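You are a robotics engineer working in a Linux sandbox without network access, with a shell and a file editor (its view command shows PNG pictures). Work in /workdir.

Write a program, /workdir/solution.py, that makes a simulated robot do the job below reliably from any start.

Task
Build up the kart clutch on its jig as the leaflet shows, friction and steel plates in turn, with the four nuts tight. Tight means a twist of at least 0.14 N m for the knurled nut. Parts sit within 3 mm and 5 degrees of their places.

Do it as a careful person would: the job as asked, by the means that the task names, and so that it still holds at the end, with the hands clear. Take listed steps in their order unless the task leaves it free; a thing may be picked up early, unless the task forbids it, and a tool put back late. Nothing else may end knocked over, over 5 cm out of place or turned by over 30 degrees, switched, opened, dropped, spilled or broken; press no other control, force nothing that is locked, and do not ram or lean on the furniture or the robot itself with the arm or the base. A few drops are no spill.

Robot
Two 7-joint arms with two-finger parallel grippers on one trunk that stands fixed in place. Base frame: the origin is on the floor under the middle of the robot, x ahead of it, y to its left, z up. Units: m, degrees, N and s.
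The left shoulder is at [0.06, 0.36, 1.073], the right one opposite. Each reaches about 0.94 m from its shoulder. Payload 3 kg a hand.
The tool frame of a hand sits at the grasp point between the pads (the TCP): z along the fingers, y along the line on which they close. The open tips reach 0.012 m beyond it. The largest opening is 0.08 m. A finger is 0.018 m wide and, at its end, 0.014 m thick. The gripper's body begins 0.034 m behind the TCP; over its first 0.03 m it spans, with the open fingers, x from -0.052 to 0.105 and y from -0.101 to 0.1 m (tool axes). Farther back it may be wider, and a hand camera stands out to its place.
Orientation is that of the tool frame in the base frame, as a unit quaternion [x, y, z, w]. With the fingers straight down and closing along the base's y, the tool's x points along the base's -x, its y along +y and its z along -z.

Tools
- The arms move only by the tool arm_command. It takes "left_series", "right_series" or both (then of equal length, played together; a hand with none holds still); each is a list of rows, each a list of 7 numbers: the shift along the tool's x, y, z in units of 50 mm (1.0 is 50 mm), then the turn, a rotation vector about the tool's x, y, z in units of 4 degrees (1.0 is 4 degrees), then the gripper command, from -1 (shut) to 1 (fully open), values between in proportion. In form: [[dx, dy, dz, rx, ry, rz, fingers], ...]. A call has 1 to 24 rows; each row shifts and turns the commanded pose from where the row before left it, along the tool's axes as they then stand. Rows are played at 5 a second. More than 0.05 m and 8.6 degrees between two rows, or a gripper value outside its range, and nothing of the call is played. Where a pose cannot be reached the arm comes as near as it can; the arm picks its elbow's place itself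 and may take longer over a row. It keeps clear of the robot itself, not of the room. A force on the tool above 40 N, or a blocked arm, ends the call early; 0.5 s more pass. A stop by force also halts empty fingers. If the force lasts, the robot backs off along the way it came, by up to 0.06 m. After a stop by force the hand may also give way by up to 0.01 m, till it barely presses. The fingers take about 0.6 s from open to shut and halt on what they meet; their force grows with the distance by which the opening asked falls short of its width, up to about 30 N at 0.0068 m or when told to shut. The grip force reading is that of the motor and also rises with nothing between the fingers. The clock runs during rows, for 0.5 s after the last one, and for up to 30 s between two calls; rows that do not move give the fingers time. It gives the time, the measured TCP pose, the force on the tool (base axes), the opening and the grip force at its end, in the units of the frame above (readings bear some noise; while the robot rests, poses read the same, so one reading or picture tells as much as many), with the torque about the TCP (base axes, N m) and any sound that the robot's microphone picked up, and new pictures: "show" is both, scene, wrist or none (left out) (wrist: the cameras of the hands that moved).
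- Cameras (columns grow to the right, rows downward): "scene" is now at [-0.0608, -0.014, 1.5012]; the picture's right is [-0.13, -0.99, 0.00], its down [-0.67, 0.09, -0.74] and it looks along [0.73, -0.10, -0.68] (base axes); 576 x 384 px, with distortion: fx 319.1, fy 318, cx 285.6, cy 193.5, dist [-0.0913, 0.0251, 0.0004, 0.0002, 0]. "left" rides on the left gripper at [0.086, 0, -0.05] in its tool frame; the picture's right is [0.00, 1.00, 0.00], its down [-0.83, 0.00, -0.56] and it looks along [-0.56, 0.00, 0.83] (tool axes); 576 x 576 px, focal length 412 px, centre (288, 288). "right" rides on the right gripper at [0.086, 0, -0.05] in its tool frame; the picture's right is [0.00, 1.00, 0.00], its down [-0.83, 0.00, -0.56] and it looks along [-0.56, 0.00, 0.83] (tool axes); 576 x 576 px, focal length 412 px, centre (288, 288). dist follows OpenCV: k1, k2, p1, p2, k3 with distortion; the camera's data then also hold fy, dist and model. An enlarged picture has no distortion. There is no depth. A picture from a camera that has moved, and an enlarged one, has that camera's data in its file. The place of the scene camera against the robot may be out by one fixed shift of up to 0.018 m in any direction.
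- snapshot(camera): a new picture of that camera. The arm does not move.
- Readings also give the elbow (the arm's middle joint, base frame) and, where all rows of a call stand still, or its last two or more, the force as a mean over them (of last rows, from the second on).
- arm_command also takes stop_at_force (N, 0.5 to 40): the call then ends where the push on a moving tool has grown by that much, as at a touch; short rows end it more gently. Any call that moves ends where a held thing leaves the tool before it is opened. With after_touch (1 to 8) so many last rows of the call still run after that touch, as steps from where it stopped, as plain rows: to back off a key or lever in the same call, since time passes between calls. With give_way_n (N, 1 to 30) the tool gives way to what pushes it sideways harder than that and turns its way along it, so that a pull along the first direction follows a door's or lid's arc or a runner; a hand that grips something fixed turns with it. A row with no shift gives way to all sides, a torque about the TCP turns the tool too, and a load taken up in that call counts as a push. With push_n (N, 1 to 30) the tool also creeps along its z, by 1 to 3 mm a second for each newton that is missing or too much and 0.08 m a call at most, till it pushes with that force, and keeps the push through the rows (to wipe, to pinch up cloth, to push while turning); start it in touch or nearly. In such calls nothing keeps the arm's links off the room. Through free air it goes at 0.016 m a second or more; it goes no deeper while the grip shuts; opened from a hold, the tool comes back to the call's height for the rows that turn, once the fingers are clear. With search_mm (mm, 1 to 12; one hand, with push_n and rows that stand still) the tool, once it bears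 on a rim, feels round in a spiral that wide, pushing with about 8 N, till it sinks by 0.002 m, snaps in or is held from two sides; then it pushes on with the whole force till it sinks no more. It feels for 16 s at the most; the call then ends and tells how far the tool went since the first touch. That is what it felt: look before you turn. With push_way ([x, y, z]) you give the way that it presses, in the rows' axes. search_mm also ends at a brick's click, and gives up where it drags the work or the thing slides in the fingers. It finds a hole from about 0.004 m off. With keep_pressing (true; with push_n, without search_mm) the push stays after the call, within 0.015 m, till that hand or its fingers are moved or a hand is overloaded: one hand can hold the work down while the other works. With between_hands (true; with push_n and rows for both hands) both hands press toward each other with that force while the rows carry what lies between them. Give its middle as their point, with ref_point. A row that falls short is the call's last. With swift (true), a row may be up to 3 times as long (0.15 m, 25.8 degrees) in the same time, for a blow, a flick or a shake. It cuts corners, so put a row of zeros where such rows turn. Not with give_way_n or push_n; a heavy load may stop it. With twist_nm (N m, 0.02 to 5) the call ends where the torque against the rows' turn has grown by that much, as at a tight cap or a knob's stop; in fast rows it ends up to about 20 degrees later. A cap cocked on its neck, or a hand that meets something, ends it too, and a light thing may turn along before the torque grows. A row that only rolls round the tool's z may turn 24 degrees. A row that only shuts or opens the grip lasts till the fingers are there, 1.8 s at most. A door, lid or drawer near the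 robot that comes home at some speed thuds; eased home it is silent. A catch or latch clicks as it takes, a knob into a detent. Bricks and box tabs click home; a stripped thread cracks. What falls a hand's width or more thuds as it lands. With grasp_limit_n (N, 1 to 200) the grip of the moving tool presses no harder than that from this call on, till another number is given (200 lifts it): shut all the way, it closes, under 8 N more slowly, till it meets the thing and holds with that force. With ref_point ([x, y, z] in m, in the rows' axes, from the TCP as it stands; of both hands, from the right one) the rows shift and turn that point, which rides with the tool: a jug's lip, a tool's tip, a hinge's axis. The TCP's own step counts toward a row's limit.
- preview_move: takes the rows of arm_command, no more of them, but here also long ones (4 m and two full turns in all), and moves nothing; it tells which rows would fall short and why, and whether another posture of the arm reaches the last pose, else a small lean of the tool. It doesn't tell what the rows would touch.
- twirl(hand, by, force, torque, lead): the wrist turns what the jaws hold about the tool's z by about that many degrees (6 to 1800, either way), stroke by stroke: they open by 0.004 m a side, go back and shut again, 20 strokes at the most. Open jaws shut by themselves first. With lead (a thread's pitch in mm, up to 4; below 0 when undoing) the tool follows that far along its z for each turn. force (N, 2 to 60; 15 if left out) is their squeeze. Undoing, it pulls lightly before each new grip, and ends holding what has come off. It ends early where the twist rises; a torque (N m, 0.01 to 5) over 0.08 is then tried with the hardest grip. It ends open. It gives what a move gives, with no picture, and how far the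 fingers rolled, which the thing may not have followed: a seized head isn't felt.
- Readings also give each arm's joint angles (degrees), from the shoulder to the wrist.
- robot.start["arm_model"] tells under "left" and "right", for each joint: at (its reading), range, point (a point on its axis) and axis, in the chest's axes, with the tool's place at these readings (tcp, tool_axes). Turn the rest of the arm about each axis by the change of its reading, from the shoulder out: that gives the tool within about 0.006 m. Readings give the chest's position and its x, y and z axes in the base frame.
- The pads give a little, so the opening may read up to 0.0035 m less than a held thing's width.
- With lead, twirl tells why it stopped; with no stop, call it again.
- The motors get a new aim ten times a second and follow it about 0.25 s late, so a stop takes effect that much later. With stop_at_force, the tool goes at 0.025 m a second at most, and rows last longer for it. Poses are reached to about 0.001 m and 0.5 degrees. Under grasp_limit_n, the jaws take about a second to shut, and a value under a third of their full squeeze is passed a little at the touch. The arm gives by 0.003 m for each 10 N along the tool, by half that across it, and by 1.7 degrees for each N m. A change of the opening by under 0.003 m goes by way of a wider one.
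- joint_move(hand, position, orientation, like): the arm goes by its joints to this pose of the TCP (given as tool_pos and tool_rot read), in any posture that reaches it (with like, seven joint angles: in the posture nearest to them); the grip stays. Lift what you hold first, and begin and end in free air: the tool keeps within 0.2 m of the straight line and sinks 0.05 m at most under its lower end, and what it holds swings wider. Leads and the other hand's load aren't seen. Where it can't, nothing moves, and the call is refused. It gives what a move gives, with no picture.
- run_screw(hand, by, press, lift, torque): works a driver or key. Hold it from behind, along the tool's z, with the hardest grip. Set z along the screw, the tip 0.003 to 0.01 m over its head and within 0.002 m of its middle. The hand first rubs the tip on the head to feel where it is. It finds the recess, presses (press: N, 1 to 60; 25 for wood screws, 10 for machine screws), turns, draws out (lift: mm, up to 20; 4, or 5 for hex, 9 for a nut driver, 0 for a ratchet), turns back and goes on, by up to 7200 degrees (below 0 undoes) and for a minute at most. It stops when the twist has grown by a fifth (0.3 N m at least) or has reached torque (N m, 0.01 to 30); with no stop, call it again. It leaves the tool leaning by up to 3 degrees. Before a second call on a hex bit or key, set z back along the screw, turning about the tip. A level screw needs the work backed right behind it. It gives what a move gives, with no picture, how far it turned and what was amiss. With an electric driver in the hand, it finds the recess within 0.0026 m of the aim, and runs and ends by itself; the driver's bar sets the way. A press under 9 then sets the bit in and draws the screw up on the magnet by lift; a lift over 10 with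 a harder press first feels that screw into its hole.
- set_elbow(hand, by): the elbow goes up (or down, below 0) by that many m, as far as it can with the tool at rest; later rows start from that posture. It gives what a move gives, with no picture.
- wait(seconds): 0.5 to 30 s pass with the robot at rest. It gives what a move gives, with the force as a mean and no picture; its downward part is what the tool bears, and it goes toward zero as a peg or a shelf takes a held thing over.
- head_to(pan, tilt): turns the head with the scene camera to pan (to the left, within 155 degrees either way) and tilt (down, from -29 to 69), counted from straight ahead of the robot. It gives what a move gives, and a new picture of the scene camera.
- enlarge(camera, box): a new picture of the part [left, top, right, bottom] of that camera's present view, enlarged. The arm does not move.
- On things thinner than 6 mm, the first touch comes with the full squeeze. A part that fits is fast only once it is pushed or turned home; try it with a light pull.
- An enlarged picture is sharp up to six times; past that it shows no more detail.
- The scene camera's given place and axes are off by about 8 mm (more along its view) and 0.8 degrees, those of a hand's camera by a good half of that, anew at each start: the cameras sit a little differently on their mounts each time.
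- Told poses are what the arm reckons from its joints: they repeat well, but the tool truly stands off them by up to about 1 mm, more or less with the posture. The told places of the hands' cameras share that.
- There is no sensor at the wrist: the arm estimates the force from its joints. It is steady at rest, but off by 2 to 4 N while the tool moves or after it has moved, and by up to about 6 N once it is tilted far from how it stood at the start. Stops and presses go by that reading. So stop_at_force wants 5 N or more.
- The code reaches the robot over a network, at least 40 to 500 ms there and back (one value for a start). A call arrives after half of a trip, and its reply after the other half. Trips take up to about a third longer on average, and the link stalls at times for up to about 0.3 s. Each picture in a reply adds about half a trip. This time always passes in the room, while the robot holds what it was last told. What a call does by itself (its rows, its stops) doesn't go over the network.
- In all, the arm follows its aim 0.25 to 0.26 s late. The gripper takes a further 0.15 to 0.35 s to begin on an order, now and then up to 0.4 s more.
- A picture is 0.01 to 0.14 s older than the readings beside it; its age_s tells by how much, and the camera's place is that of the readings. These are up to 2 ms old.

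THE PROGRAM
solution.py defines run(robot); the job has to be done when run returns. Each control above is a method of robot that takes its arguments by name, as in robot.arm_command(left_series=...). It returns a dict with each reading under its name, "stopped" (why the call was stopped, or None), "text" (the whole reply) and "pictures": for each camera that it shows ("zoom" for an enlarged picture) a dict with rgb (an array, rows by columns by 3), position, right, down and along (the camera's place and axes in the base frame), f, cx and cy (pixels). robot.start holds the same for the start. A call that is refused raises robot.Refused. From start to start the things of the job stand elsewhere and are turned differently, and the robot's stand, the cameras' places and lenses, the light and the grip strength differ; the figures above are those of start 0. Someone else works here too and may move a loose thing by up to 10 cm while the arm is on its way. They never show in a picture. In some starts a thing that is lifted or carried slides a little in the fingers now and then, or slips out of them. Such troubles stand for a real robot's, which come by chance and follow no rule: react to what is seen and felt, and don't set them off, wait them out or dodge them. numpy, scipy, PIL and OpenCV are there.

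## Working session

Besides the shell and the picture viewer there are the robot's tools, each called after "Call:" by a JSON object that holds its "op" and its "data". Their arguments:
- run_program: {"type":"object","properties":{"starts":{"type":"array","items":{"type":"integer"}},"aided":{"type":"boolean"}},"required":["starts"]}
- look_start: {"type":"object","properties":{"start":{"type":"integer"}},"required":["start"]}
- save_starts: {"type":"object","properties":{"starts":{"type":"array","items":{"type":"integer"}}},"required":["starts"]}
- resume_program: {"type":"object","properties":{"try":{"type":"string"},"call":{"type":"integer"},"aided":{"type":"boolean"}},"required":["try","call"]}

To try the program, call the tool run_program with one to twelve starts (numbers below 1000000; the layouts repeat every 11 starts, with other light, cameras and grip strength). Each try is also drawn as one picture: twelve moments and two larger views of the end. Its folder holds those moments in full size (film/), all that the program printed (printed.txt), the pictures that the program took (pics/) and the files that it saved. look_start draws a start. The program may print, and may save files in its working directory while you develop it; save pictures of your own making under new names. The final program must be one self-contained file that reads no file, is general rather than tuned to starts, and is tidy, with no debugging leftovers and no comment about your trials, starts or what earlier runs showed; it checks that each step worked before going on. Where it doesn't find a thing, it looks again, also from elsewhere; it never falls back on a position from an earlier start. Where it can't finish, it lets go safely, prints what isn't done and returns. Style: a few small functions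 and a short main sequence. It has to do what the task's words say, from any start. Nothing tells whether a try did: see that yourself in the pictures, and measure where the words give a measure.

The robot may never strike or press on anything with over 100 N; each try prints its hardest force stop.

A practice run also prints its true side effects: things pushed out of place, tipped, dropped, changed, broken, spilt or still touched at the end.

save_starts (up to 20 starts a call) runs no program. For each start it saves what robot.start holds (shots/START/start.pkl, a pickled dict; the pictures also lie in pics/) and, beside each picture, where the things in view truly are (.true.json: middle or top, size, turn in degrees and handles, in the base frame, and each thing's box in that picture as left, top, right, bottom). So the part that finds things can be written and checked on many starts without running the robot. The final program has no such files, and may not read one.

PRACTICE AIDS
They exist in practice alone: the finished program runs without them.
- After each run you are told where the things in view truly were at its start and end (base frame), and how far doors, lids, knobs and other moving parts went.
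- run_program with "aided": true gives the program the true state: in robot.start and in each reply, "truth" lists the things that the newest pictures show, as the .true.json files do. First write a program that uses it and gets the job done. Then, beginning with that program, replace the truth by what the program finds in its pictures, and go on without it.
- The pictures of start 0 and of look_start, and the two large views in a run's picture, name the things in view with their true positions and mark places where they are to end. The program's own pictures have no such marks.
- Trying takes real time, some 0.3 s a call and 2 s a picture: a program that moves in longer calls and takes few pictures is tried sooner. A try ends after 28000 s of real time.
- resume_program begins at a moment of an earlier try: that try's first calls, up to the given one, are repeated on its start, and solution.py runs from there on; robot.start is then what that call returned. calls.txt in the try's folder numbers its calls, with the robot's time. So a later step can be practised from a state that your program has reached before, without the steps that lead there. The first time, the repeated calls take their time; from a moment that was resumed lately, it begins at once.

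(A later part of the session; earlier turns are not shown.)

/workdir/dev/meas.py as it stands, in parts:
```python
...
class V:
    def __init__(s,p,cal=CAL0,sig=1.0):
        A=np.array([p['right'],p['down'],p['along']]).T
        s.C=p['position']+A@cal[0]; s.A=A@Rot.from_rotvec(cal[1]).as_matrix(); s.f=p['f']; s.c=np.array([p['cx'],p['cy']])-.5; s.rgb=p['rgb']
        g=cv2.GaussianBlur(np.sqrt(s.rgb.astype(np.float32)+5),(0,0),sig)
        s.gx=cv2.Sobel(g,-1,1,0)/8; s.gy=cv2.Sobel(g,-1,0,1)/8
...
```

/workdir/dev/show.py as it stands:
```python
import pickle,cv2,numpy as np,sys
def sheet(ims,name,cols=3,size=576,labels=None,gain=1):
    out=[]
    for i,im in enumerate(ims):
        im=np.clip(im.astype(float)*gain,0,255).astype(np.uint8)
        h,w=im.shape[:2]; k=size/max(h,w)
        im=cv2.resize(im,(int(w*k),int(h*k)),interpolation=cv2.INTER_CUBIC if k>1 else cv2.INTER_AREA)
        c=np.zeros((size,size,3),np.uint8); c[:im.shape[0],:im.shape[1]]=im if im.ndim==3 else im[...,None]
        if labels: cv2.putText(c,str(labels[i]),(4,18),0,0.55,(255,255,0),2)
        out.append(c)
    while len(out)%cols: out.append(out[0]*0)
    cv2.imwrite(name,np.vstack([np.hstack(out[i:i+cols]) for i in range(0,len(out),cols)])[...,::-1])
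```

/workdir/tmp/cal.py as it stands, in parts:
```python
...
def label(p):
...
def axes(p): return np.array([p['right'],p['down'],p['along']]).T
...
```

View /workdir/tmp/s0.png

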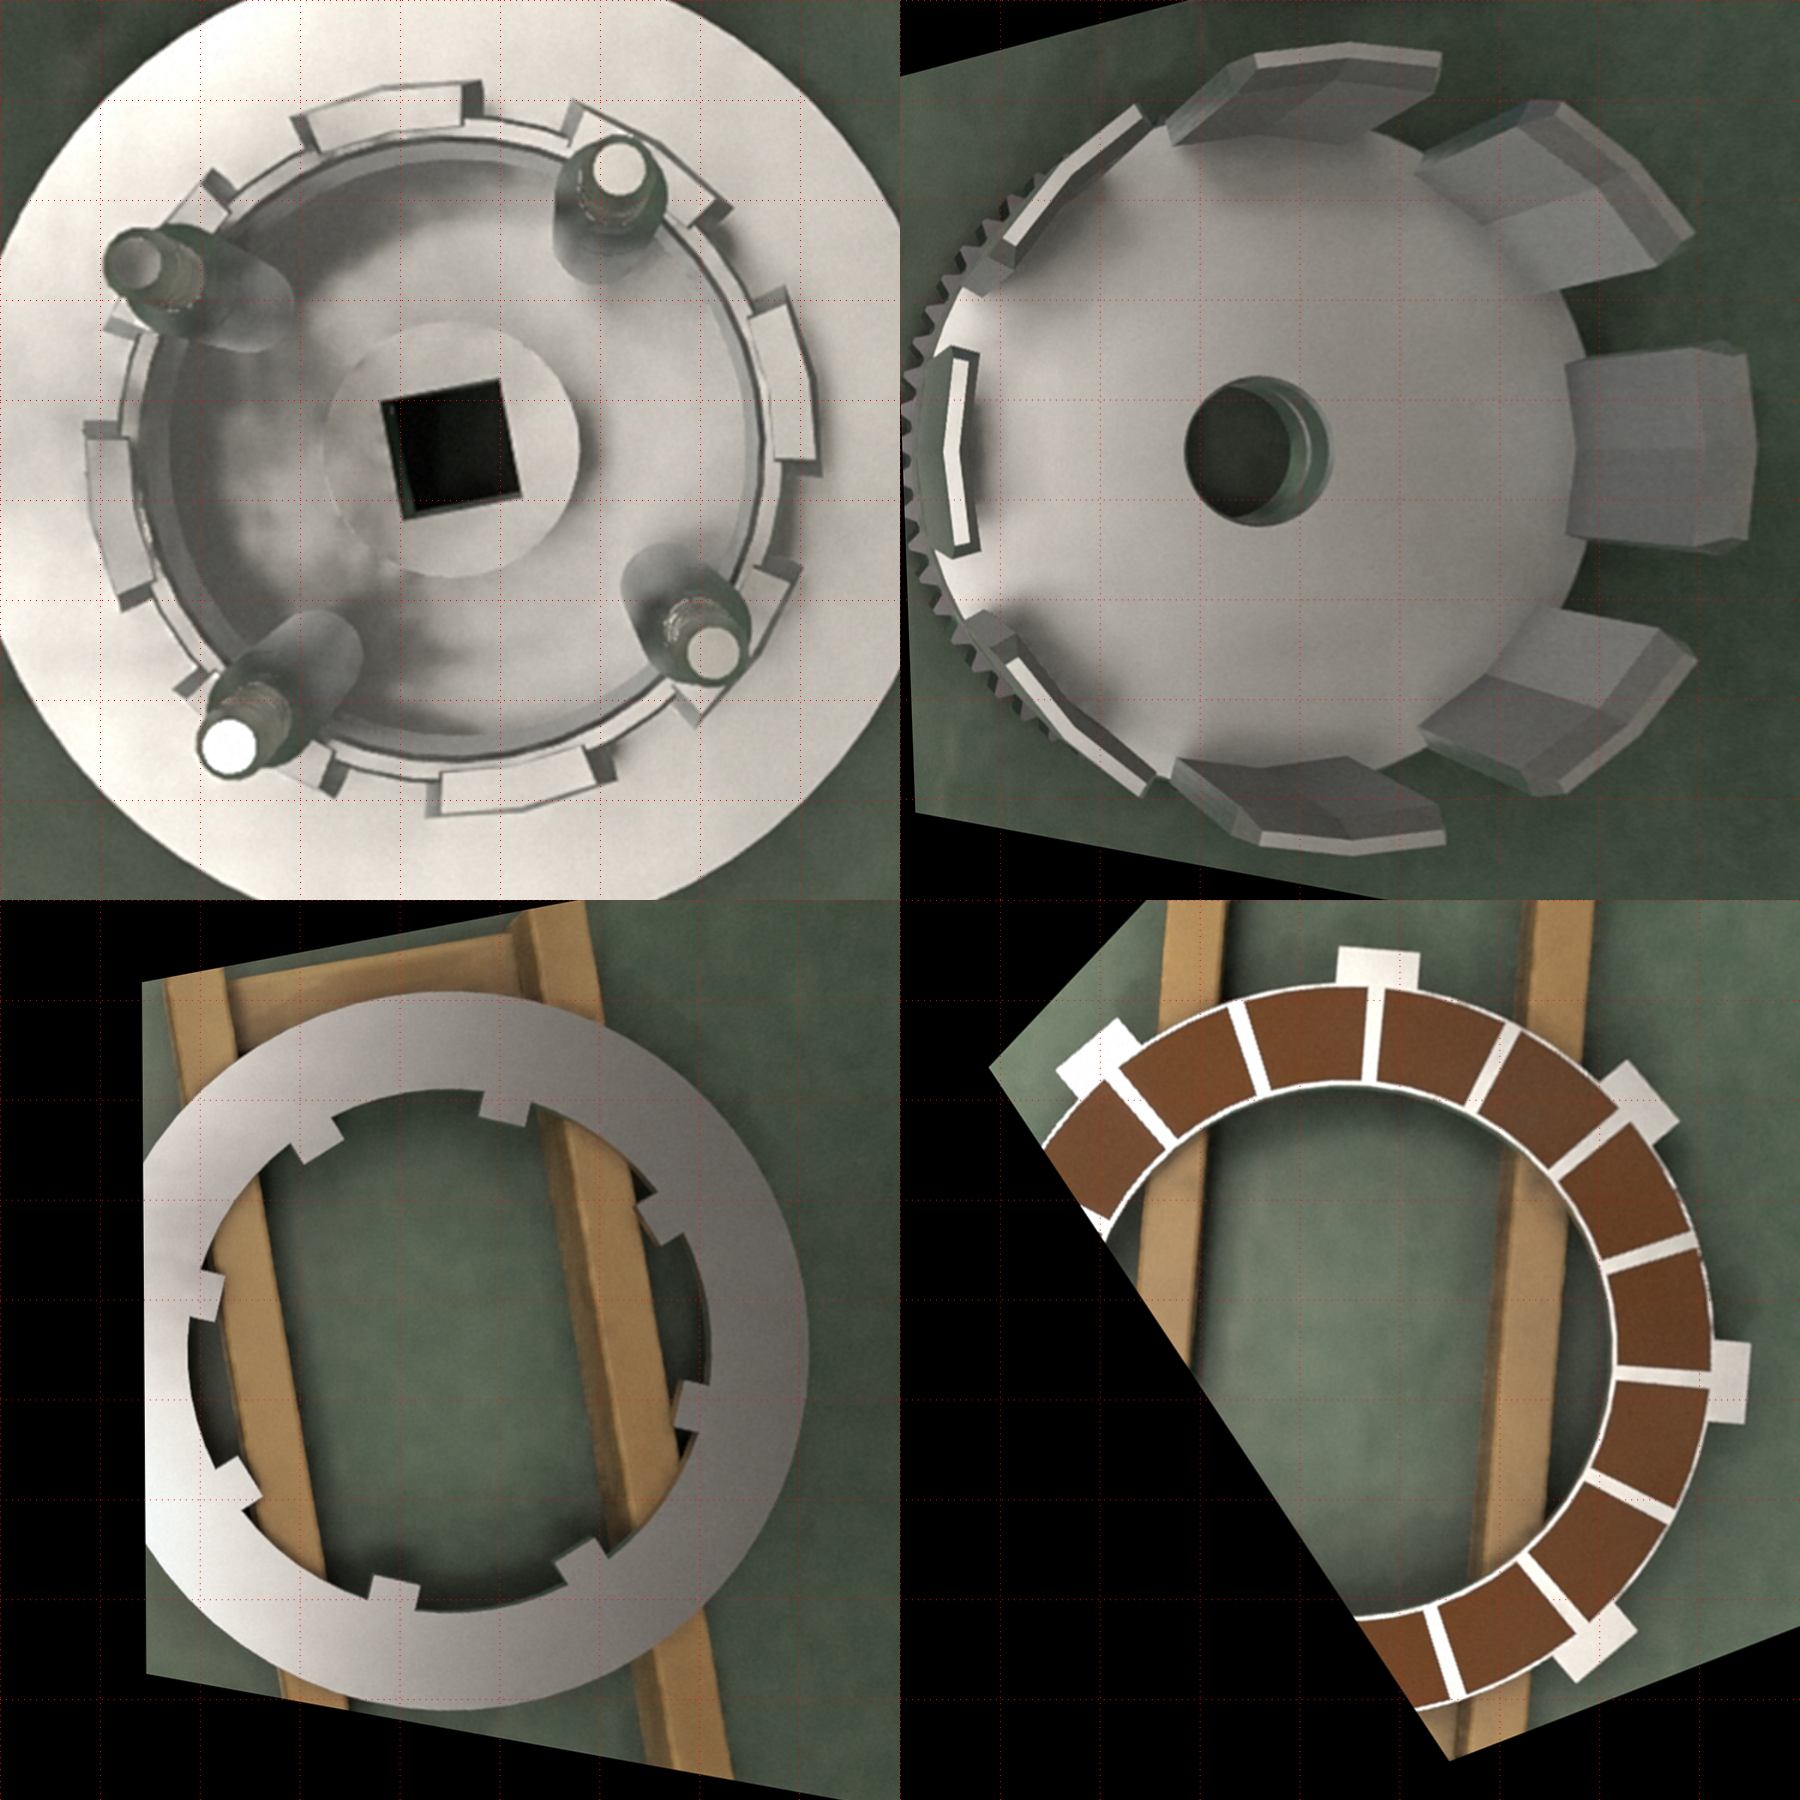

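View /workdir/tmp/s1.png

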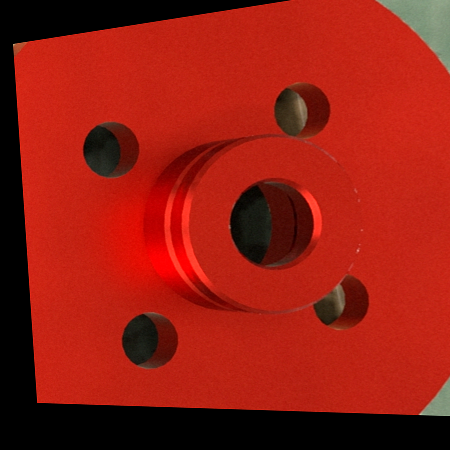

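```bash
mkdir -p /workdir/src && cd /workdir && cat > src/a_geometry.py <<'E'
"""Builds up the kart clutch on its jig, part by part, in the order of the leaflet.

The hand cameras are first calibrated on the jig's label. Each part is then found by fitting a
model of its edges to the pictures: on the bench, in the fingers and at last in its seat.
Lengths are in mm and angles in degrees. Poses are 4 x 4 matrices in the robot's base frame.
"""
import itertools
from dataclasses import dataclass, field

import cv2
import numpy as np
from scipy.optimize import least_squares
from scipy.spatial.transform import Rotation


class Setback(Exception):
    """A step did not work out."""


# ---------------------------------------------------------------- geometry

def pose(at=(0, 0, 0), turn=(0, 0, 0)):
    """The pose at a point, turned by a rotation vector."""
    matrix = np.eye(4)
    matrix[:3, :3] = Rotation.from_rotvec(np.array(turn, float), degrees=True).as_matrix()
    matrix[:3, 3] = at
    return matrix


def level(at, yaw=0.0):
    return pose(at, (0, 0, yaw))


def shifted(frame, by):
    return pose(by) @ frame


def raised(frame, by):
    return shifted(frame, (0, 0, by))


def nudged(frame, change):
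    """A pose shifted by change[:3] and turned about its own origin by change[3:], in base axes."""
    return pose(frame[:3, 3] + change[:3], change[3:]) @ shifted(frame, -frame[:3, 3])


def carry(frame, points):
    """Points given in a frame, in the axes of its parent."""
    return np.asarray(points, float) @ frame[:3, :3].T + frame[:3, 3]


def inverse(frame):
    return np.linalg.inv(frame)


def turn_of(frame):
    return Rotation.from_matrix(frame[:3, :3]).as_rotvec(degrees=True)


def yaw_of(frame):
    return np.degrees(np.arctan2(frame[1, 0] - frame[0, 1], frame[0, 0] + frame[1, 1]))


def tilt_of(frame):
    return np.degrees(np.arccos(np.clip(frame[2, 2], -1, 1)))


def bearing_of(vector):
    return np.degrees(np.arctan2(vector[1], vector[0]))


def heading(angle):
    return np.array([np.cos(np.radians(angle)), np.sin(np.radians(angle)), 0.0])


def wrap(angle, period=360.0):
    return (angle + period / 2) % period - period / 2


def apart(a, b):
    """The level distance between two poses."""
    return np.linalg.norm(a[:2, 3] - b[:2, 3])


def grid(*axes):
    return np.stack(np.meshgrid(*axes, indexing="ij"), -1).reshape(-1, len(axes))


def span(half, step):
    count = int(np.ceil(half / step - 1e-9))
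    return np.arange(-count, count + 1) * step


E
cat > src/b_shapes.py <<'E'
# ---------------------------------------------------------------- the parts

def ring(radius, z, at=(0, 0), count=None):
    """Points of a level circle, each with its tangent."""
    angle = np.linspace(0, 2 * np.pi, count or int(np.clip(3 * radius, 24, 96)), endpoint=False)
    cos, sin, zero = np.cos(angle), np.sin(angle), 0 * angle
    return np.stack([at[0] + radius * cos, at[1] + radius * sin, z + zero, -sin, cos, zero], 1)


def outline(corners, count=3):
    """Points along the straight lines from corner to corner, each with its tangent."""
    corners, share = np.array(corners, float), (np.arange(count)[:, None] + 1) / (count + 1)
    return np.vstack([np.hstack([a + share * (b - a), np.tile((b - a) / np.linalg.norm(b - a), (count, 1))])
                      for a, b in zip(corners, corners[1:])])


def around(edges, count, first=0.0):
    """Edges repeated at equal angles round the z axis."""
    turns = [level((0, 0, 0), first + 360 * k / count) for k in range(count)]
    return np.vstack([np.hstack([carry(turn, edges[:, :3]), carry(turn, edges[:, 3:])]) for turn in turns])


def tube(inner, outer, bottom, top, at=(0, 0)):
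    """The signed distance from an upright tube, as a function of points."""
    def distance(points):
        radius = np.hypot(points[..., 0] - at[0], points[..., 1] - at[1])
        across = np.maximum(radius - outer, inner - radius if inner else -np.inf)
        return np.maximum(across, np.maximum(bottom - points[..., 2], points[..., 2] - top))
    return distance


def block(low, high):
    """The signed distance from a box, as a function of points."""
    low, high = np.array(low, float), np.array(high, float)
    return lambda points: np.maximum(low - points, points - high).max(-1)


@dataclass(eq=False)
class Shape:
    """A kind of part, with the origin in the middle of its underside."""
    name: str
    radius: float
    height: float
    edges: list
    solids: list
    rods: list = field(default_factory=list)  # upright cylinders whose sides show: x, y, radius, bottom, top
    period: float = 0.0                       # the turn after which it looks the same; 0 if round
    stand: float = 0.0                        # how far over the bench it is laid out
    colour: str = "grey"
    face: tuple = (0, 0)                      # radius and height of a circle that shows this colour

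    def distance(self, points):
        return np.min([solid(points) for solid in self.solids], 0)


@dataclass(eq=False)
class Thing:
    shape: Shape
    pose: np.ndarray
    score: float = 1.0

    def distance(self, points):
        return self.shape.distance(carry(inverse(self.pose), points))


def square(half, z, count=5):
    return around(outline([(half, -half, z), (half, half, z)], count), 4)


POSTS = [tuple(27.5 * heading(45 + 90 * k)[:2]) for k in range(4)]
LABEL = np.array([[-6.6, -45, 0], [-6.6, 45, 0], [6.6, -45, 0], [6.6, 45, 0]])
LABEL_ON_JIG = np.array([-59.0, 0, 10.5])

JIG = Shape("jig", 100, 53.5,
            [ring(20.7, 22), ring(21.7, 21), square(4.0, 53.4), square(5.8, 50.8)],
            [block((-70, -70, 0), (70, 70, 10)), tube(0, 21.5, 10, 22), tube(0, 7.8, 22, 43), tube(0, 4, 43, 53)],
            rods=[(0, 0, 8, 24, 41)], period=90)
SLEEVE = Shape("bronze sleeve", 12.5, 18,
               [ring(9.4, 18), ring(11.75, 18), ring(8.7, 17.3), ring(12.45, 17.3), ring(12.45, 0.7)],
               [tube(8.9, 12.3, 0, 17.4)], rods=[(0, 0, 12.45, 2, 16)], colour="yellow", face=(10.6, 18))
BASKET = Shape("clutch basket", 63, 47,
               [ring(13.2, 15.3), ring(61.6, 15), ring(61.6, 9.5),
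                around(outline([(59.2, -14.1, 47), (60.9, 0, 47), (59.2, 14.1, 47)], 4), 8, 22.5),
                around(outline([(56.8, -13.6, 47), (58.4, 0, 47), (56.8, 13.6, 47)], 4), 8, 22.5),
                around(outline([(54.7, -14.5, 42), (54.7, -14.5, 16), (56.6, 0, 15.3), (54.7, 14.5, 16),
                                (54.7, 14.5, 42)], 3), 8, 22.5)],
               [tube(13.3, 61.2, 0, 15), tube(57, 61, 15, 46.5)], period=45, face=(35, 15.3))
WASHER = Shape("thrust washer", 18, 3,
               [ring(9.4, 3), ring(17.3, 3), ring(8.7, 2.3), ring(17.95, 2.3)],
               [tube(8.9, 17.7, 0, 2.4)], stand=9, face=(13.4, 3))
HUB = Shape("clutch hub", 54, 60,
            [ring(54, 4), ring(54, 0), ring(13, 18), ring(32.2, 17.4), square(6.15, 18),
             around(outline([(35, -7.2, 18), (36.7, -7.6, 18), (37.7, 0, 18), (36.7, 7.6, 18), (35, 7.2, 18)], 2), 8)]
            + [ring(2.2, 60, at, 12) for at in POSTS],
            [tube(0, 53.7, 0, 3.8), tube(32.4, 36.5, 0, 17.5), tube(8, 12.8, 0, 17.8)]
            + [tube(0, 4.8, 0, 43, at) for at in POSTS] + [tube(0, 2.8, 0, 59.5, at) for at in POSTS],
            rods=[(*at, 5, 20, 42) for at in POSTS] + [(*at, 3, 47, 58) for at in POSTS], period=90, face=(46, 4))
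FRICTION = Shape("friction plate", 61, 3.4,
                 [ring(40.2, 2.8), ring(41, 3.2), ring(54.3, 3.2),
                  around(outline([(55, -6.1, 2.8), (60.5, -6.1, 2.8), (60.5, 6.1, 2.8), (55, 6.1, 2.8)]), 8),
                  around(outline([(42, -1.2, 3.2), (53, -1.2, 3.2)]), 16),
                  around(outline([(42, 1.2, 3.2), (53, 1.2, 3.2)]), 16)],
                 [tube(40.4, 54.6, 0, 2.7)], period=45, stand=12, colour="brown", face=(47.5, 3.2))
STEEL = Shape("steel plate", 54, 2.2,
              [ring(54, 2.2), around(outline([(38.3, -8.8, 2.2), (39.3, 0, 2.2), (38.3, 8.8, 2.2)]), 8),
               around(outline([(39, -3.6, 2.2), (35, -3.6, 2.2), (35, 3.6, 2.2), (39, 3.6, 2.2)], 4), 8, 22.5)],
              [tube(39.5, 53.8, 0, 2.1)], period=45, stand=12, face=(47, 2.2))
PUSHER = Shape("pusher", 11, 20,
               [ring(10.95, 12), ring(10.95, 8), ring(4.0, 20), ring(4.8, 19.2), ring(4.8, 12)],
               [tube(0, 10.7, 8, 11.8), tube(0, 4.6, 0, 19.3)], rods=[(0, 0, 4.8, 13, 19)], stand=8, face=(8, 12))
BEARING = Shape("release bearing", 13, 8,
                [ring(5.8, 8), ring(8.1, 8), ring(10.3, 8), ring(12.3, 8), ring(5.05, 7.3)],
                [tube(5.3, 12.7, 0, 7.4)], face=(9.2, 8))
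PRESSURE = Shape("pressure plate", 54, 16,
                 [ring(54, 5), ring(54, 0), ring(8.6, 16), ring(7.8, 15.2), ring(16.2, 16), ring(17, 15.2)]
                 + [ring(5.6, 5, at) for at in POSTS],
                 [tube(17, 53.7, 0, 4.8), tube(8, 16.8, 0, 15.3)], period=90, stand=12, colour="red", face=(44, 5))
SPRING = Shape("clutch spring", 8.5, 28,
               [ring(6.6, 28), ring(7.9, 28), ring(5.9, 27.3), ring(8.4, 27.3), ring(8.4, 0.8)],
               [tube(6.2, 8.2, 0, 27.3)], colour="blue", face=(7.2, 28))
NUT = Shape("knurled nut", 11, 11,
            [ring(2.9, 11), ring(10.65, 11, count=48), ring(10.65, 0, count=48)],
            [tube(3.1, 10.3, 0, 10.8)], rods=[(0, 0, 10.9, 1, 10)], colour="yellow", face=(6.8, 11))

KIT = {SLEEVE: 1, BASKET: 1, WASHER: 1, HUB: 1, FRICTION: 3, STEEL: 2, PUSHER: 1, BEARING: 1,
       PRESSURE: 1, SPRING: 4, NUT: 4}


E
cat > src/c_vision.py <<'E'
# ---------------------------------------------------------------- seeing

class View:
    """A picture with the pose of its camera. `blind` lists what may hide things in it."""
    BINS = 12

    def __init__(self, picture, mount=np.eye(4), blind=()):
        self.told = np.eye(4)
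        self.told[:3] = np.column_stack([picture["right"], picture["down"], picture["along"],
                                         1000 * np.array(picture["position"])])
        self.camera = self.told @ mount
        self.rgb, self.focal, self.blind = picture["rgb"], picture["f"], list(blind)
        self.centre = np.array([picture["cx"], picture["cy"]]) - 0.5
        smooth = cv2.GaussianBlur(np.sqrt(self.rgb.astype(np.float32) + 5), (0, 0), 1.0)
        self.slope = [cv2.Sobel(smooth, -1, dx, 1 - dx) / 8 for dx in (1, 0)]
        self.grain = 4 * np.median(np.sqrt((self.slope[0] ** 2 + self.slope[1] ** 2).sum(-1))) + 0.02
        self._maps = {}

    @property
    def eye(self):
        return self.camera[:3, 3]

    def project(self, points):
        local = (points - self.eye) @ self.camera[:3, :3]
        return local[..., :2] / np.maximum(local[..., 2:], 1) * self.focal + self.centre

    def on_level(self, pixels, z):
        """Where the rays through pixels meet the level z."""
        plane = (np.asarray(pixels, float) - self.centre) / self.focal
        rays = np.concatenate([plane, np.ones_like(plane[..., :1])], -1) @ self.camera[:3, :3].T
        return self.eye + rays * (z - self.eye[2]) / np.minimum(rays[..., 2:], -1e-3)

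    def inside(self, pixels):
        return ((pixels > 3) & (pixels < np.array(self.rgb.shape[1::-1]) - 4)).all(-1)

    def scale(self, point):
        """Pixels to the mm at a point."""
        return self.focal / max((point - self.eye) @ self.camera[:3, 2], 1)

    def across(self, pixels, normals):
        """How clearly an edge runs through each pixel, square to its normal: 0 to 1."""
        dx, dy = (sample(slope, pixels) for slope in self.slope)
        nx, ny = normals[..., :1], normals[..., 1:]
        clear = np.linalg.norm(dx * nx + dy * ny, axis=-1) - 0.7 * np.linalg.norm(dx * ny - dy * nx, axis=-1)
        clear = np.maximum(clear, 0)
        return clear / (clear + self.grain)

    def edge_maps(self, slack):
        """For each direction, how clear an edge there is within `slack` pixels."""
        slack = int(round(slack))
        if slack not in self._maps:
            if 0 not in self._maps:
                dx, dy = self.slope
                xx, xy, yy = (dx * dx).sum(-1), (dx * dy).sum(-1), (dy * dy).sum(-1)
                maps = []
                for cos, sin, _ in (heading(180 * k / self.BINS).astype(np.float32) for k in range(self.BINS)):
                    power = np.clip(cos * cos * xx + 2 * cos * sin * xy + sin * sin * yy, 0, xx + yy)
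                    clear = np.maximum(np.sqrt(power) - 1.5 * np.sqrt(xx + yy - power), 0)
                    maps.append(clear / (clear + np.float32(self.grain)))
                self._maps[0] = np.array(maps)
            disc = cv2.getStructuringElement(cv2.MORPH_ELLIPSE, (2 * slack + 1,) * 2)
            self._maps[slack] = np.array([cv2.blur(cv2.dilate(m, disc), (slack + 1 | 1,) * 2) for m in self._maps[0]])
        return self._maps[slack]


def sample(image, pixels):
    rows = pixels.reshape(len(pixels), -1, 2).astype(np.float32)
    values = cv2.remap(image, rows[..., 0], rows[..., 1], cv2.INTER_LINEAR)
    return values.reshape(pixels.shape[:-1] + image.shape[2:])


def edges_in_view(view, shape, where):
    """The edge points of a part at a pose that nothing hides, in the part's own frame."""
    eye, edges = carry(inverse(where), view.eye), list(shape.edges)
    for x, y, radius, bottom, top in shape.rods:
        offset = eye[:2] - (x, y)
        graze = np.degrees(np.arccos(radius / max(np.linalg.norm(offset), radius)))
        for side in (-1, 1):
            foot = np.array([x, y, 0]) + radius * heading(bearing_of(offset) + side * graze)
            edges.append(outline([foot + (0, 0, bottom), foot + (0, 0, top)], 8))
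    edges = np.vstack(edges)
    way = eye - edges[:, :3]
    way /= np.linalg.norm(way, axis=1, keepdims=True)
    rays = edges[:, None, :3] + way[:, None] * np.r_[1:12:1.0, 12:90:2.0][:, None]
    hidden = (shape.distance(rays) < 0).any(1)
    for thing in view.blind:
        hidden |= (thing.distance(carry(where, rays)) < 0).any(1)
    return edges[~hidden]


def trace(view, edges, where):
    """The pixels of edge points and the normals of the edges in the picture."""
    pixels = view.project(carry(where, edges[:, :3]))
    way = view.project(carry(where, edges[:, :3] + 0.1 * edges[:, 3:])) - pixels
    return pixels, way[:, ::-1] * (1, -1) / (np.linalg.norm(way, axis=1, keepdims=True) + 1e-9)


def match(view, edges, where, shifts, step):
    """How well the edges show with the part at `where` moved by each of the shifts."""
    maps = view.edge_maps(0.6 * step * view.scale(where[:3, 3]))
    normals = trace(view, edges, where)[1]
    bins = np.round(np.arctan2(normals[:, 1], normals[:, 0]) / np.pi * view.BINS).astype(int) % view.BINS
    pixels = view.project(carry(where, edges[:, :3]) + shifts[:, None])
    seen = view.inside(pixels)
    column, row = np.moveaxis(np.where(seen[..., None], pixels + 0.5, 0).astype(int), -1, 0)
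    return (maps[bins, row, column] * seen).sum(1) / np.maximum(seen.sum(1), 0.6 * len(edges))


def search(view, shape, guess, reach, step, turns=((0, 0, 0),)):
    """The best pose on a grid of shifts within `reach` (x, y, z) and of turns about the guess."""
    shifts = grid(*(span(half, step) for half in reach))
    best, best_score = guess, -1
    for turn in turns:
        start = nudged(guess, np.r_[0, 0, 0, turn])
        edges = edges_in_view(view, shape, start)
        if len(edges) > 10:
            scores = match(view, edges[::1 + len(edges) // 300], start, shifts, step)
            if scores.max() > best_score:
                best, best_score = shifted(start, shifts[scores.argmax()]), scores.max()
    return best


def edge_offsets(view, edges, where, reach):
    """For each edge point: its normal, how far along that the nearest edge lies, and how clear it is."""
    pixels, normals = trace(view, edges, where)
    steps = span(reach + 1, 0.5)
    clear = view.across(pixels[:, None] + steps[:, None] * normals[:, None], normals[:, None])
    left, middle, right = clear[:, :-2], clear[:, 1:-1], clear[:, 2:]
    peaks = middle * (middle >= left) * (middle > right) * np.exp(-0.5 * (steps[1:-1] / (0.7 * reach)) ** 2)
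    pick = np.arange(len(edges)), peaks.argmax(1)
    fine = 0.25 * (left[pick] - right[pick]) / np.minimum(left[pick] - 2 * middle[pick] + right[pick], -1e-6)
    weight = middle[pick] * (peaks[pick] > 0) * view.inside(pixels)
    return normals, steps[1:-1][pick[1]] + np.clip(fine, -0.5, 0.5), weight


def refine(views, shape, where, give, prior=None, start=0.8):
    """Fits a pose to the edges in the views. `give` is how far each of its six numbers may leave the prior."""
    prior = where if prior is None else prior
    stiffness = np.diag(1 / np.maximum(give, 1e-3) ** 2)
    for reach in start * np.array([1, 0.7, 0.5, 0.35, 0.3, 0.3]):
        off = np.r_[where[:3, 3] - prior[:3, 3], turn_of(where @ inverse(prior))]
        normal, right = stiffness.copy(), -stiffness @ off
        for view in views:
            edges, scale = edges_in_view(view, shape, where), view.scale(where[:3, 3])
            if len(edges) < 10:
                continue
            pixel_reach = max(reach * scale, 1.5)
            normals, offsets, weight = edge_offsets(view, edges, where, pixel_reach)
            here = view.project(carry(where, edges[:, :3]))
            slopes = np.stack([((view.project(carry(nudged(where, 0.01 * unit), edges[:, :3])) - here)
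                                * normals).sum(1) / 0.01 for unit in np.eye(6)], 1)
            weight = weight ** 2 / (1 + (2 * offsets / pixel_reach) ** 2) ** 2 / max(0.3 * scale, 1) ** 2
            normal += slopes.T @ (slopes * weight[:, None])
            right += slopes.T @ (offsets * weight)
        where = nudged(where, np.linalg.solve(normal, right))
    return Thing(shape, where, np.mean([quality(view, shape, where) for view in views]))


def quality(view, shape, where):
    """How much better the part's edges show at this pose than they would by chance: about 0 to 1."""
    edges = edges_in_view(view, shape, where)
    if len(edges) < 10:
        return 0.0
    pixels, normals = trace(view, edges, where)
    seen, slack = view.inside(pixels), max(0.2 * view.scale(where[:3, 3]), 0.6)
    near = pixels[:, None] + np.linspace(-slack, slack, 5)[:, None] * normals[:, None]
    clear = view.across(near, normals[:, None]).max(1)
    return float((clear * seen).sum() / max(seen.sum(), 0.6 * len(edges)))


def colour_masks(rgb):
    red, green, blue = np.moveaxis(rgb.astype(np.float32) + 1, -1, 0)
    warm = (red > 1.25 * blue) & (red > 0.95 * green)
    masks = {"blue": (blue > 1.25 * red) & (blue > 1.1 * green), "red": red > 2.2 * green,
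             "yellow": warm & (red < 2.0 * green) & (green > 1.3 * blue), "brown": warm & (red > 1.2 * green)}
    masks["grey"] = (np.maximum(red, blue) < 1.45 * np.minimum(red, blue)) & (green < 1.12 * np.maximum(red, blue))
    return masks


def colour_share(view, shape, where):
    pixels = view.project(carry(where, ring(*shape.face)[:, :3]))
    pixels = pixels[view.inside(pixels)]
    return colour_masks(sample(view.rgb, pixels))[shape.colour].mean() if len(pixels) else 0.0


def locate(view, shape, guess, reach):
    """The part standing level within `reach` of the guess, at any turn."""
    step = 0.06 * shape.radius ** 0.8 + 0.4
    turns = [(0, 0, yaw) for yaw in np.arange(0, shape.period or 1, 3.0)]
    found = search(view, shape, guess, (reach, reach, 0), step, turns[::len(turns) // 3 + 1])
    found = search(view, shape, found, (2 * step, 2 * step, 0), step / 2, turns)
    return refine([view], shape, found, (9, 9, 0, 0, 0, 9 * bool(shape.period)), start=step)


def spot(view, shape, z):
    """Likely places of a kind of part anywhere in a picture, the best first."""
    step, found = 0.08 * shape.radius ** 0.8 + 0.8, []
    corners = view.on_level(grid([0, view.rgb.shape[1]], [0, view.rgb.shape[0]]), z)[:, :2]
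    low, high = np.maximum(corners.min(0), view.eye[:2] - 520), np.minimum(corners.max(0), view.eye[:2] + 520)
    tile = grid(span(35, step), span(35, step), [0])
    for middle in grid(np.arange(low[0], high[0] + 35, 70), np.arange(low[1], high[1] + 35, 70), [z]):
        places = tile[view.inside(view.project(middle + tile))]
        edges = edges_in_view(view, shape, level(middle)) if len(places) else []
        if len(edges) > 10:
            scores = match(view, edges[::1 + len(edges) // 90], level(middle), places, step)
            face = view.project(middle + places[:, None] + ring(*shape.face, count=8)[:, :3])
            scores *= 0.3 + colour_masks(sample(view.rgb, face))[shape.colour].mean(1)
            found += [(scores[k], middle + places[k]) for k in np.argsort(-scores)[:30]]
    places = []
    for _, place in sorted(found, key=lambda entry: -entry[0]):
        if all(np.linalg.norm(place - other) > 1.3 * shape.radius for other in places):
            places.append(place)
    things = [locate(view, shape, level(place), 1.5 * step) for place in places[:KIT[shape] + 2]]
    for thing in things:
        thing.score *= 0.4 + 0.6 * colour_share(view, shape, thing.pose)
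    return sorted(things, key=lambda thing: -thing.score)


def label_corners(view, z):
    """The pixels of the four corners of the jig's yellow label, in the order of LABEL, or None."""
    red, green, blue = np.moveaxis(view.rgb.astype(np.float32), -1, 0)
    mask = (green > 1.45 * blue + 8) & (red > 0.92 * green) & (red < 1.4 * green)
    for contour in cv2.findContours(mask.astype(np.uint8), cv2.RETR_EXTERNAL, cv2.CHAIN_APPROX_NONE)[0]:
        if len(contour) < 60 or not view.inside(contour[:, 0]).all():
            continue
        box = cv2.minAreaRect(view.on_level(contour[:, 0], z)[:, :2].astype(np.float32))
        if abs(max(box[1]) - 90) < 12 and abs(min(box[1]) - 13.5) < 5:
            loop = np.c_[cv2.boxPoints(box), np.full(4, z)]
            corners = sharpen_corners(view, view.project(loop))
            offsets = loop - loop.mean(0)
            return corners[np.argsort(2 * (offsets[:, 0] > offsets[np.argsort(offsets[:, 1])[[1, 0, 3, 2]], 0][
                np.argsort(np.argsort(offsets[:, 1]))]) + (offsets[:, 1] > 0))]
    return None


def sharpen_corners(view, corners):
    """Moves the sides of a bright four-sided patch onto its edges."""
    bright = cv2.GaussianBlur(view.rgb[..., :2].astype(np.float32).sum(-1), (0, 0), 0.7)
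    for reach in (5, 3, 2):
        sides, steps = [], span(reach, 0.25)
        for a, b in zip(corners, np.roll(corners, -1, 0)):
            inward = (b - a)[::-1] * (1, -1) / np.linalg.norm(b - a)
            inward *= np.sign((corners.mean(0) - a) @ inward)
            points = a + (b - a) * np.linspace(0.15, 0.85, 40)[:, None]
            rise = np.gradient(sample(bright, points[:, None] + steps[:, None] * inward), axis=1)
            rise = np.maximum(rise - 0.5 * rise.max(1, keepdims=True), 0) + 1e-9
            points += (rise @ steps / rise.sum(1))[:, None] * inward
            dx, dy, x, y = cv2.fitLine(points.astype(np.float32), cv2.DIST_HUBER, 0.3, 0.01, 0.01).ravel().astype(float)
            sides.append(np.cross((x, y, 1), (x + dx, y + dy, 1)))
        crossings = np.cross(np.roll(sides, 1, 0), sides)
        corners = crossings[:, :2] / crossings[:, 2:]
    return corners


def solve_mount(sightings, label):
    """How the camera truly sits on its mount, the label's pose, and the misfit of each sighting in mm."""
    def misfit(x):
        corners, rows = carry(level(x[6:9], x[9]), LABEL), []
        for view, pixels in sightings:
            local = carry(inverse(view.told @ pose(x[:3], x[3:6])), corners)
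            rows.append((local[:, :2] - (pixels - view.centre) / view.focal * local[:, 2:]).ravel())
        return np.array(rows)

    def cost(x):
        return np.r_[misfit(x).ravel() / 0.15, x[:3] / 5, x[3:6] / 0.8]

    x = least_squares(cost, np.r_[np.zeros(6), label[:3, 3], yaw_of(label)], loss="soft_l1").x
    return pose(x[:3], x[3:6]), level(x[6:9], x[9]), np.sqrt((misfit(x) ** 2).mean(1))


E
cat > dev/lib.py <<'E'
import glob, json, pickle, os, sys, time
sys.path.insert(0,'/workdir/dev')
from show import sheet
exec(''.join(open(f).read() for f in sorted(glob.glob('/workdir/src/*.py'))))
np.set_printoptions(precision=2,suppress=True,linewidth=170)
MOUNT0=pose([1.75,1.84,4.8],[-0.70,0.638,0.108])
def load(run,n):
    f=[x for x in glob.glob(f'/workdir/runs/{run}*/pics/{n:03d}_*.png')][0]
    p={k:(np.array(v) if isinstance(v,list) else v) for k,v in json.load(open(f[:-4]+'.json')).items()}
    p['rgb']=cv2.imread(f)[...,::-1].copy(); return p
def draw(view,things,gain=1.3,k=1):
    im=np.clip(view.rgb*gain,0,255).astype(np.uint8)
    if k!=1: im=cv2.resize(im,None,fx=k,fy=k,interpolation=cv2.INTER_CUBIC)
    for t in things:
        e=edges_in_view(view,t.shape,t.pose)
        for u in view.project(carry(t.pose,e[:,:3])):
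            if np.abs(u).max()<2000: cv2.circle(im,tuple(int(round(x)) for x in ((u+.5)*k-.5)*16),12,(255,0,255),-1,cv2.LINE_AA,4)
    return im
def desc(t): return f'{t.shape.name} {t.pose[:3,3].round(2)} yaw {yaw_of(t.pose):.1f} tilt {tilt_of(t.pose):.1f} q {t.score:.2f}'
E
cat > tmp/t.py <<'E'
exec(open('/workdir/dev/lib.py').read())
o=pickle.load(open('runs/005_start0/look.pkl','rb'))
ims=[];lab=[]
for n,sh,c in [('jig',JIG,[835,-170]),('sleeve',SLEEVE,[738,-82]),('basket',BASKET,[856,-331]),('washer',WASHER,[723,-243]),('hub',HUB,[950,-494]),('fric',FRICTION,[659,35]),('steel',STEEL,[688,-361]),('pusher',PUSHER,[724,-129]),('bearing',BEARING,[717,-178]),('press',PRESSURE,[862,-7]),('spring',SPRING,[667,-59]),('nut',NUT,[592,-105])]:
    for k in (0,1):
        t0=time.time(); v=View(o[n,k],MOUNT0)
        t=locate(v,sh,level([c[0]+4,c[1]-5,740.3+sh.stand]),10)
        print(desc(t),'col %.2f'%colour_share(v,sh,t.pose) if sh.face[0] else '','%.1fs'%(time.time()-t0))
        if k==(n not in('jig','basket')): ims.append(draw(v,[t])); lab.append(n)
sheet(ims,'tmp/s0.png',cols=4,size=480,labels=lab)
E
python3 tmp/t.py
```

```text
jig [ 835.23 -170.16  740.3 ] yaw 90.4 tilt 0.0 q 0.72  0.3s
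jig [ 835.19 -169.97  740.3 ] yaw 0.4 tilt 0.0 q 0.64  0.2s
bronze sleeve [738.52 -81.42 740.3 ] yaw -0.0 tilt 0.0 q 0.83 col 1.00 0.1s
bronze sleeve [738.29 -81.55 740.3 ] yaw 0.0 tilt 0.0 q 0.70 col 1.00 0.1s
clutch basket [ 856.29 -330.58  740.3 ] yaw 24.0 tilt 0.0 q 0.65 col 1.00 0.1s
clutch basket [ 856.44 -330.41  740.3 ] yaw 23.7 tilt 0.0 q 0.65 col 0.96 0.1s
thrust washer [ 723.49 -242.4   749.3 ] yaw -0.0 tilt 0.0 q 0.81 col 1.00 0.1s
thrust washer [ 723.41 -242.35  749.3 ] yaw -0.0 tilt 0.0 q 0.72 col 1.00 0.1s
clutch hub [ 950.13 -493.79  740.3 ] yaw 11.0 tilt 0.0 q 0.60 col 0.99 0.3s
clutch hub [ 950.26 -493.66  740.3 ] yaw 11.0 tilt 0.0 q 0.58 col 1.00 0.3s
friction plate [658.36  35.32 752.3 ] yaw 40.7 tilt 0.0 q 0.84 col 0.84 0.1s
friction plate [658.33  35.61 752.3 ] yaw 40.3 tilt 0.0 q 0.65 col 0.83 0.1s
steel plate [ 688.63 -360.3   752.3 ] yaw 9.6 tilt 0.0 q 0.89 col 1.00 0.1s
steel plate [ 688.48 -360.88  752.3 ] yaw 9.6 tilt 0.0 q 0.65 col 1.00 0.1s
pusher [ 724.07 -129.05  748.3 ] yaw -0.0 tilt 0.0 q 0.87 col 1.00 0.1s
pusher [ 724.28 -129.04  748.3 ] yaw -0.0 tilt 0.0 q 0.67 col 1.00 0.1s
release bearing [ 717.67 -177.97  740.3 ] yaw 0.0 tilt 0.0 q 0.87 col 1.00 0.1s
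release bearing [ 717.31 -178.21  740.3 ] yaw 0.0 tilt 0.0 q 0.80 col 1.00 0.1s
pressure plate [861.94  -6.48 752.3 ] yaw 101.3 tilt 0.0 q 0.66 col 1.00 0.2s
pressure plate [861.79  -6.07 752.3 ] yaw 101.5 tilt 0.0 q 0.65 col 1.00 0.2s
clutch spring [666.96 -58.94 740.3 ] yaw 0.0 tilt 0.0 q 0.86 col 1.00 0.1s
clutch spring [667.17 -58.75 740.3 ] yaw -0.0 tilt 0.0 q 0.69 col 1.00 0.1s
knurled nut [ 592.37 -105.03  740.3 ] yaw -0.0 tilt 0.0 q 0.63 col 1.00 0.1s
knurled nut [ 592.47 -105.    740.3 ] yaw -0.0 tilt 0.0 q 0.65 col 1.00 0.1s
```

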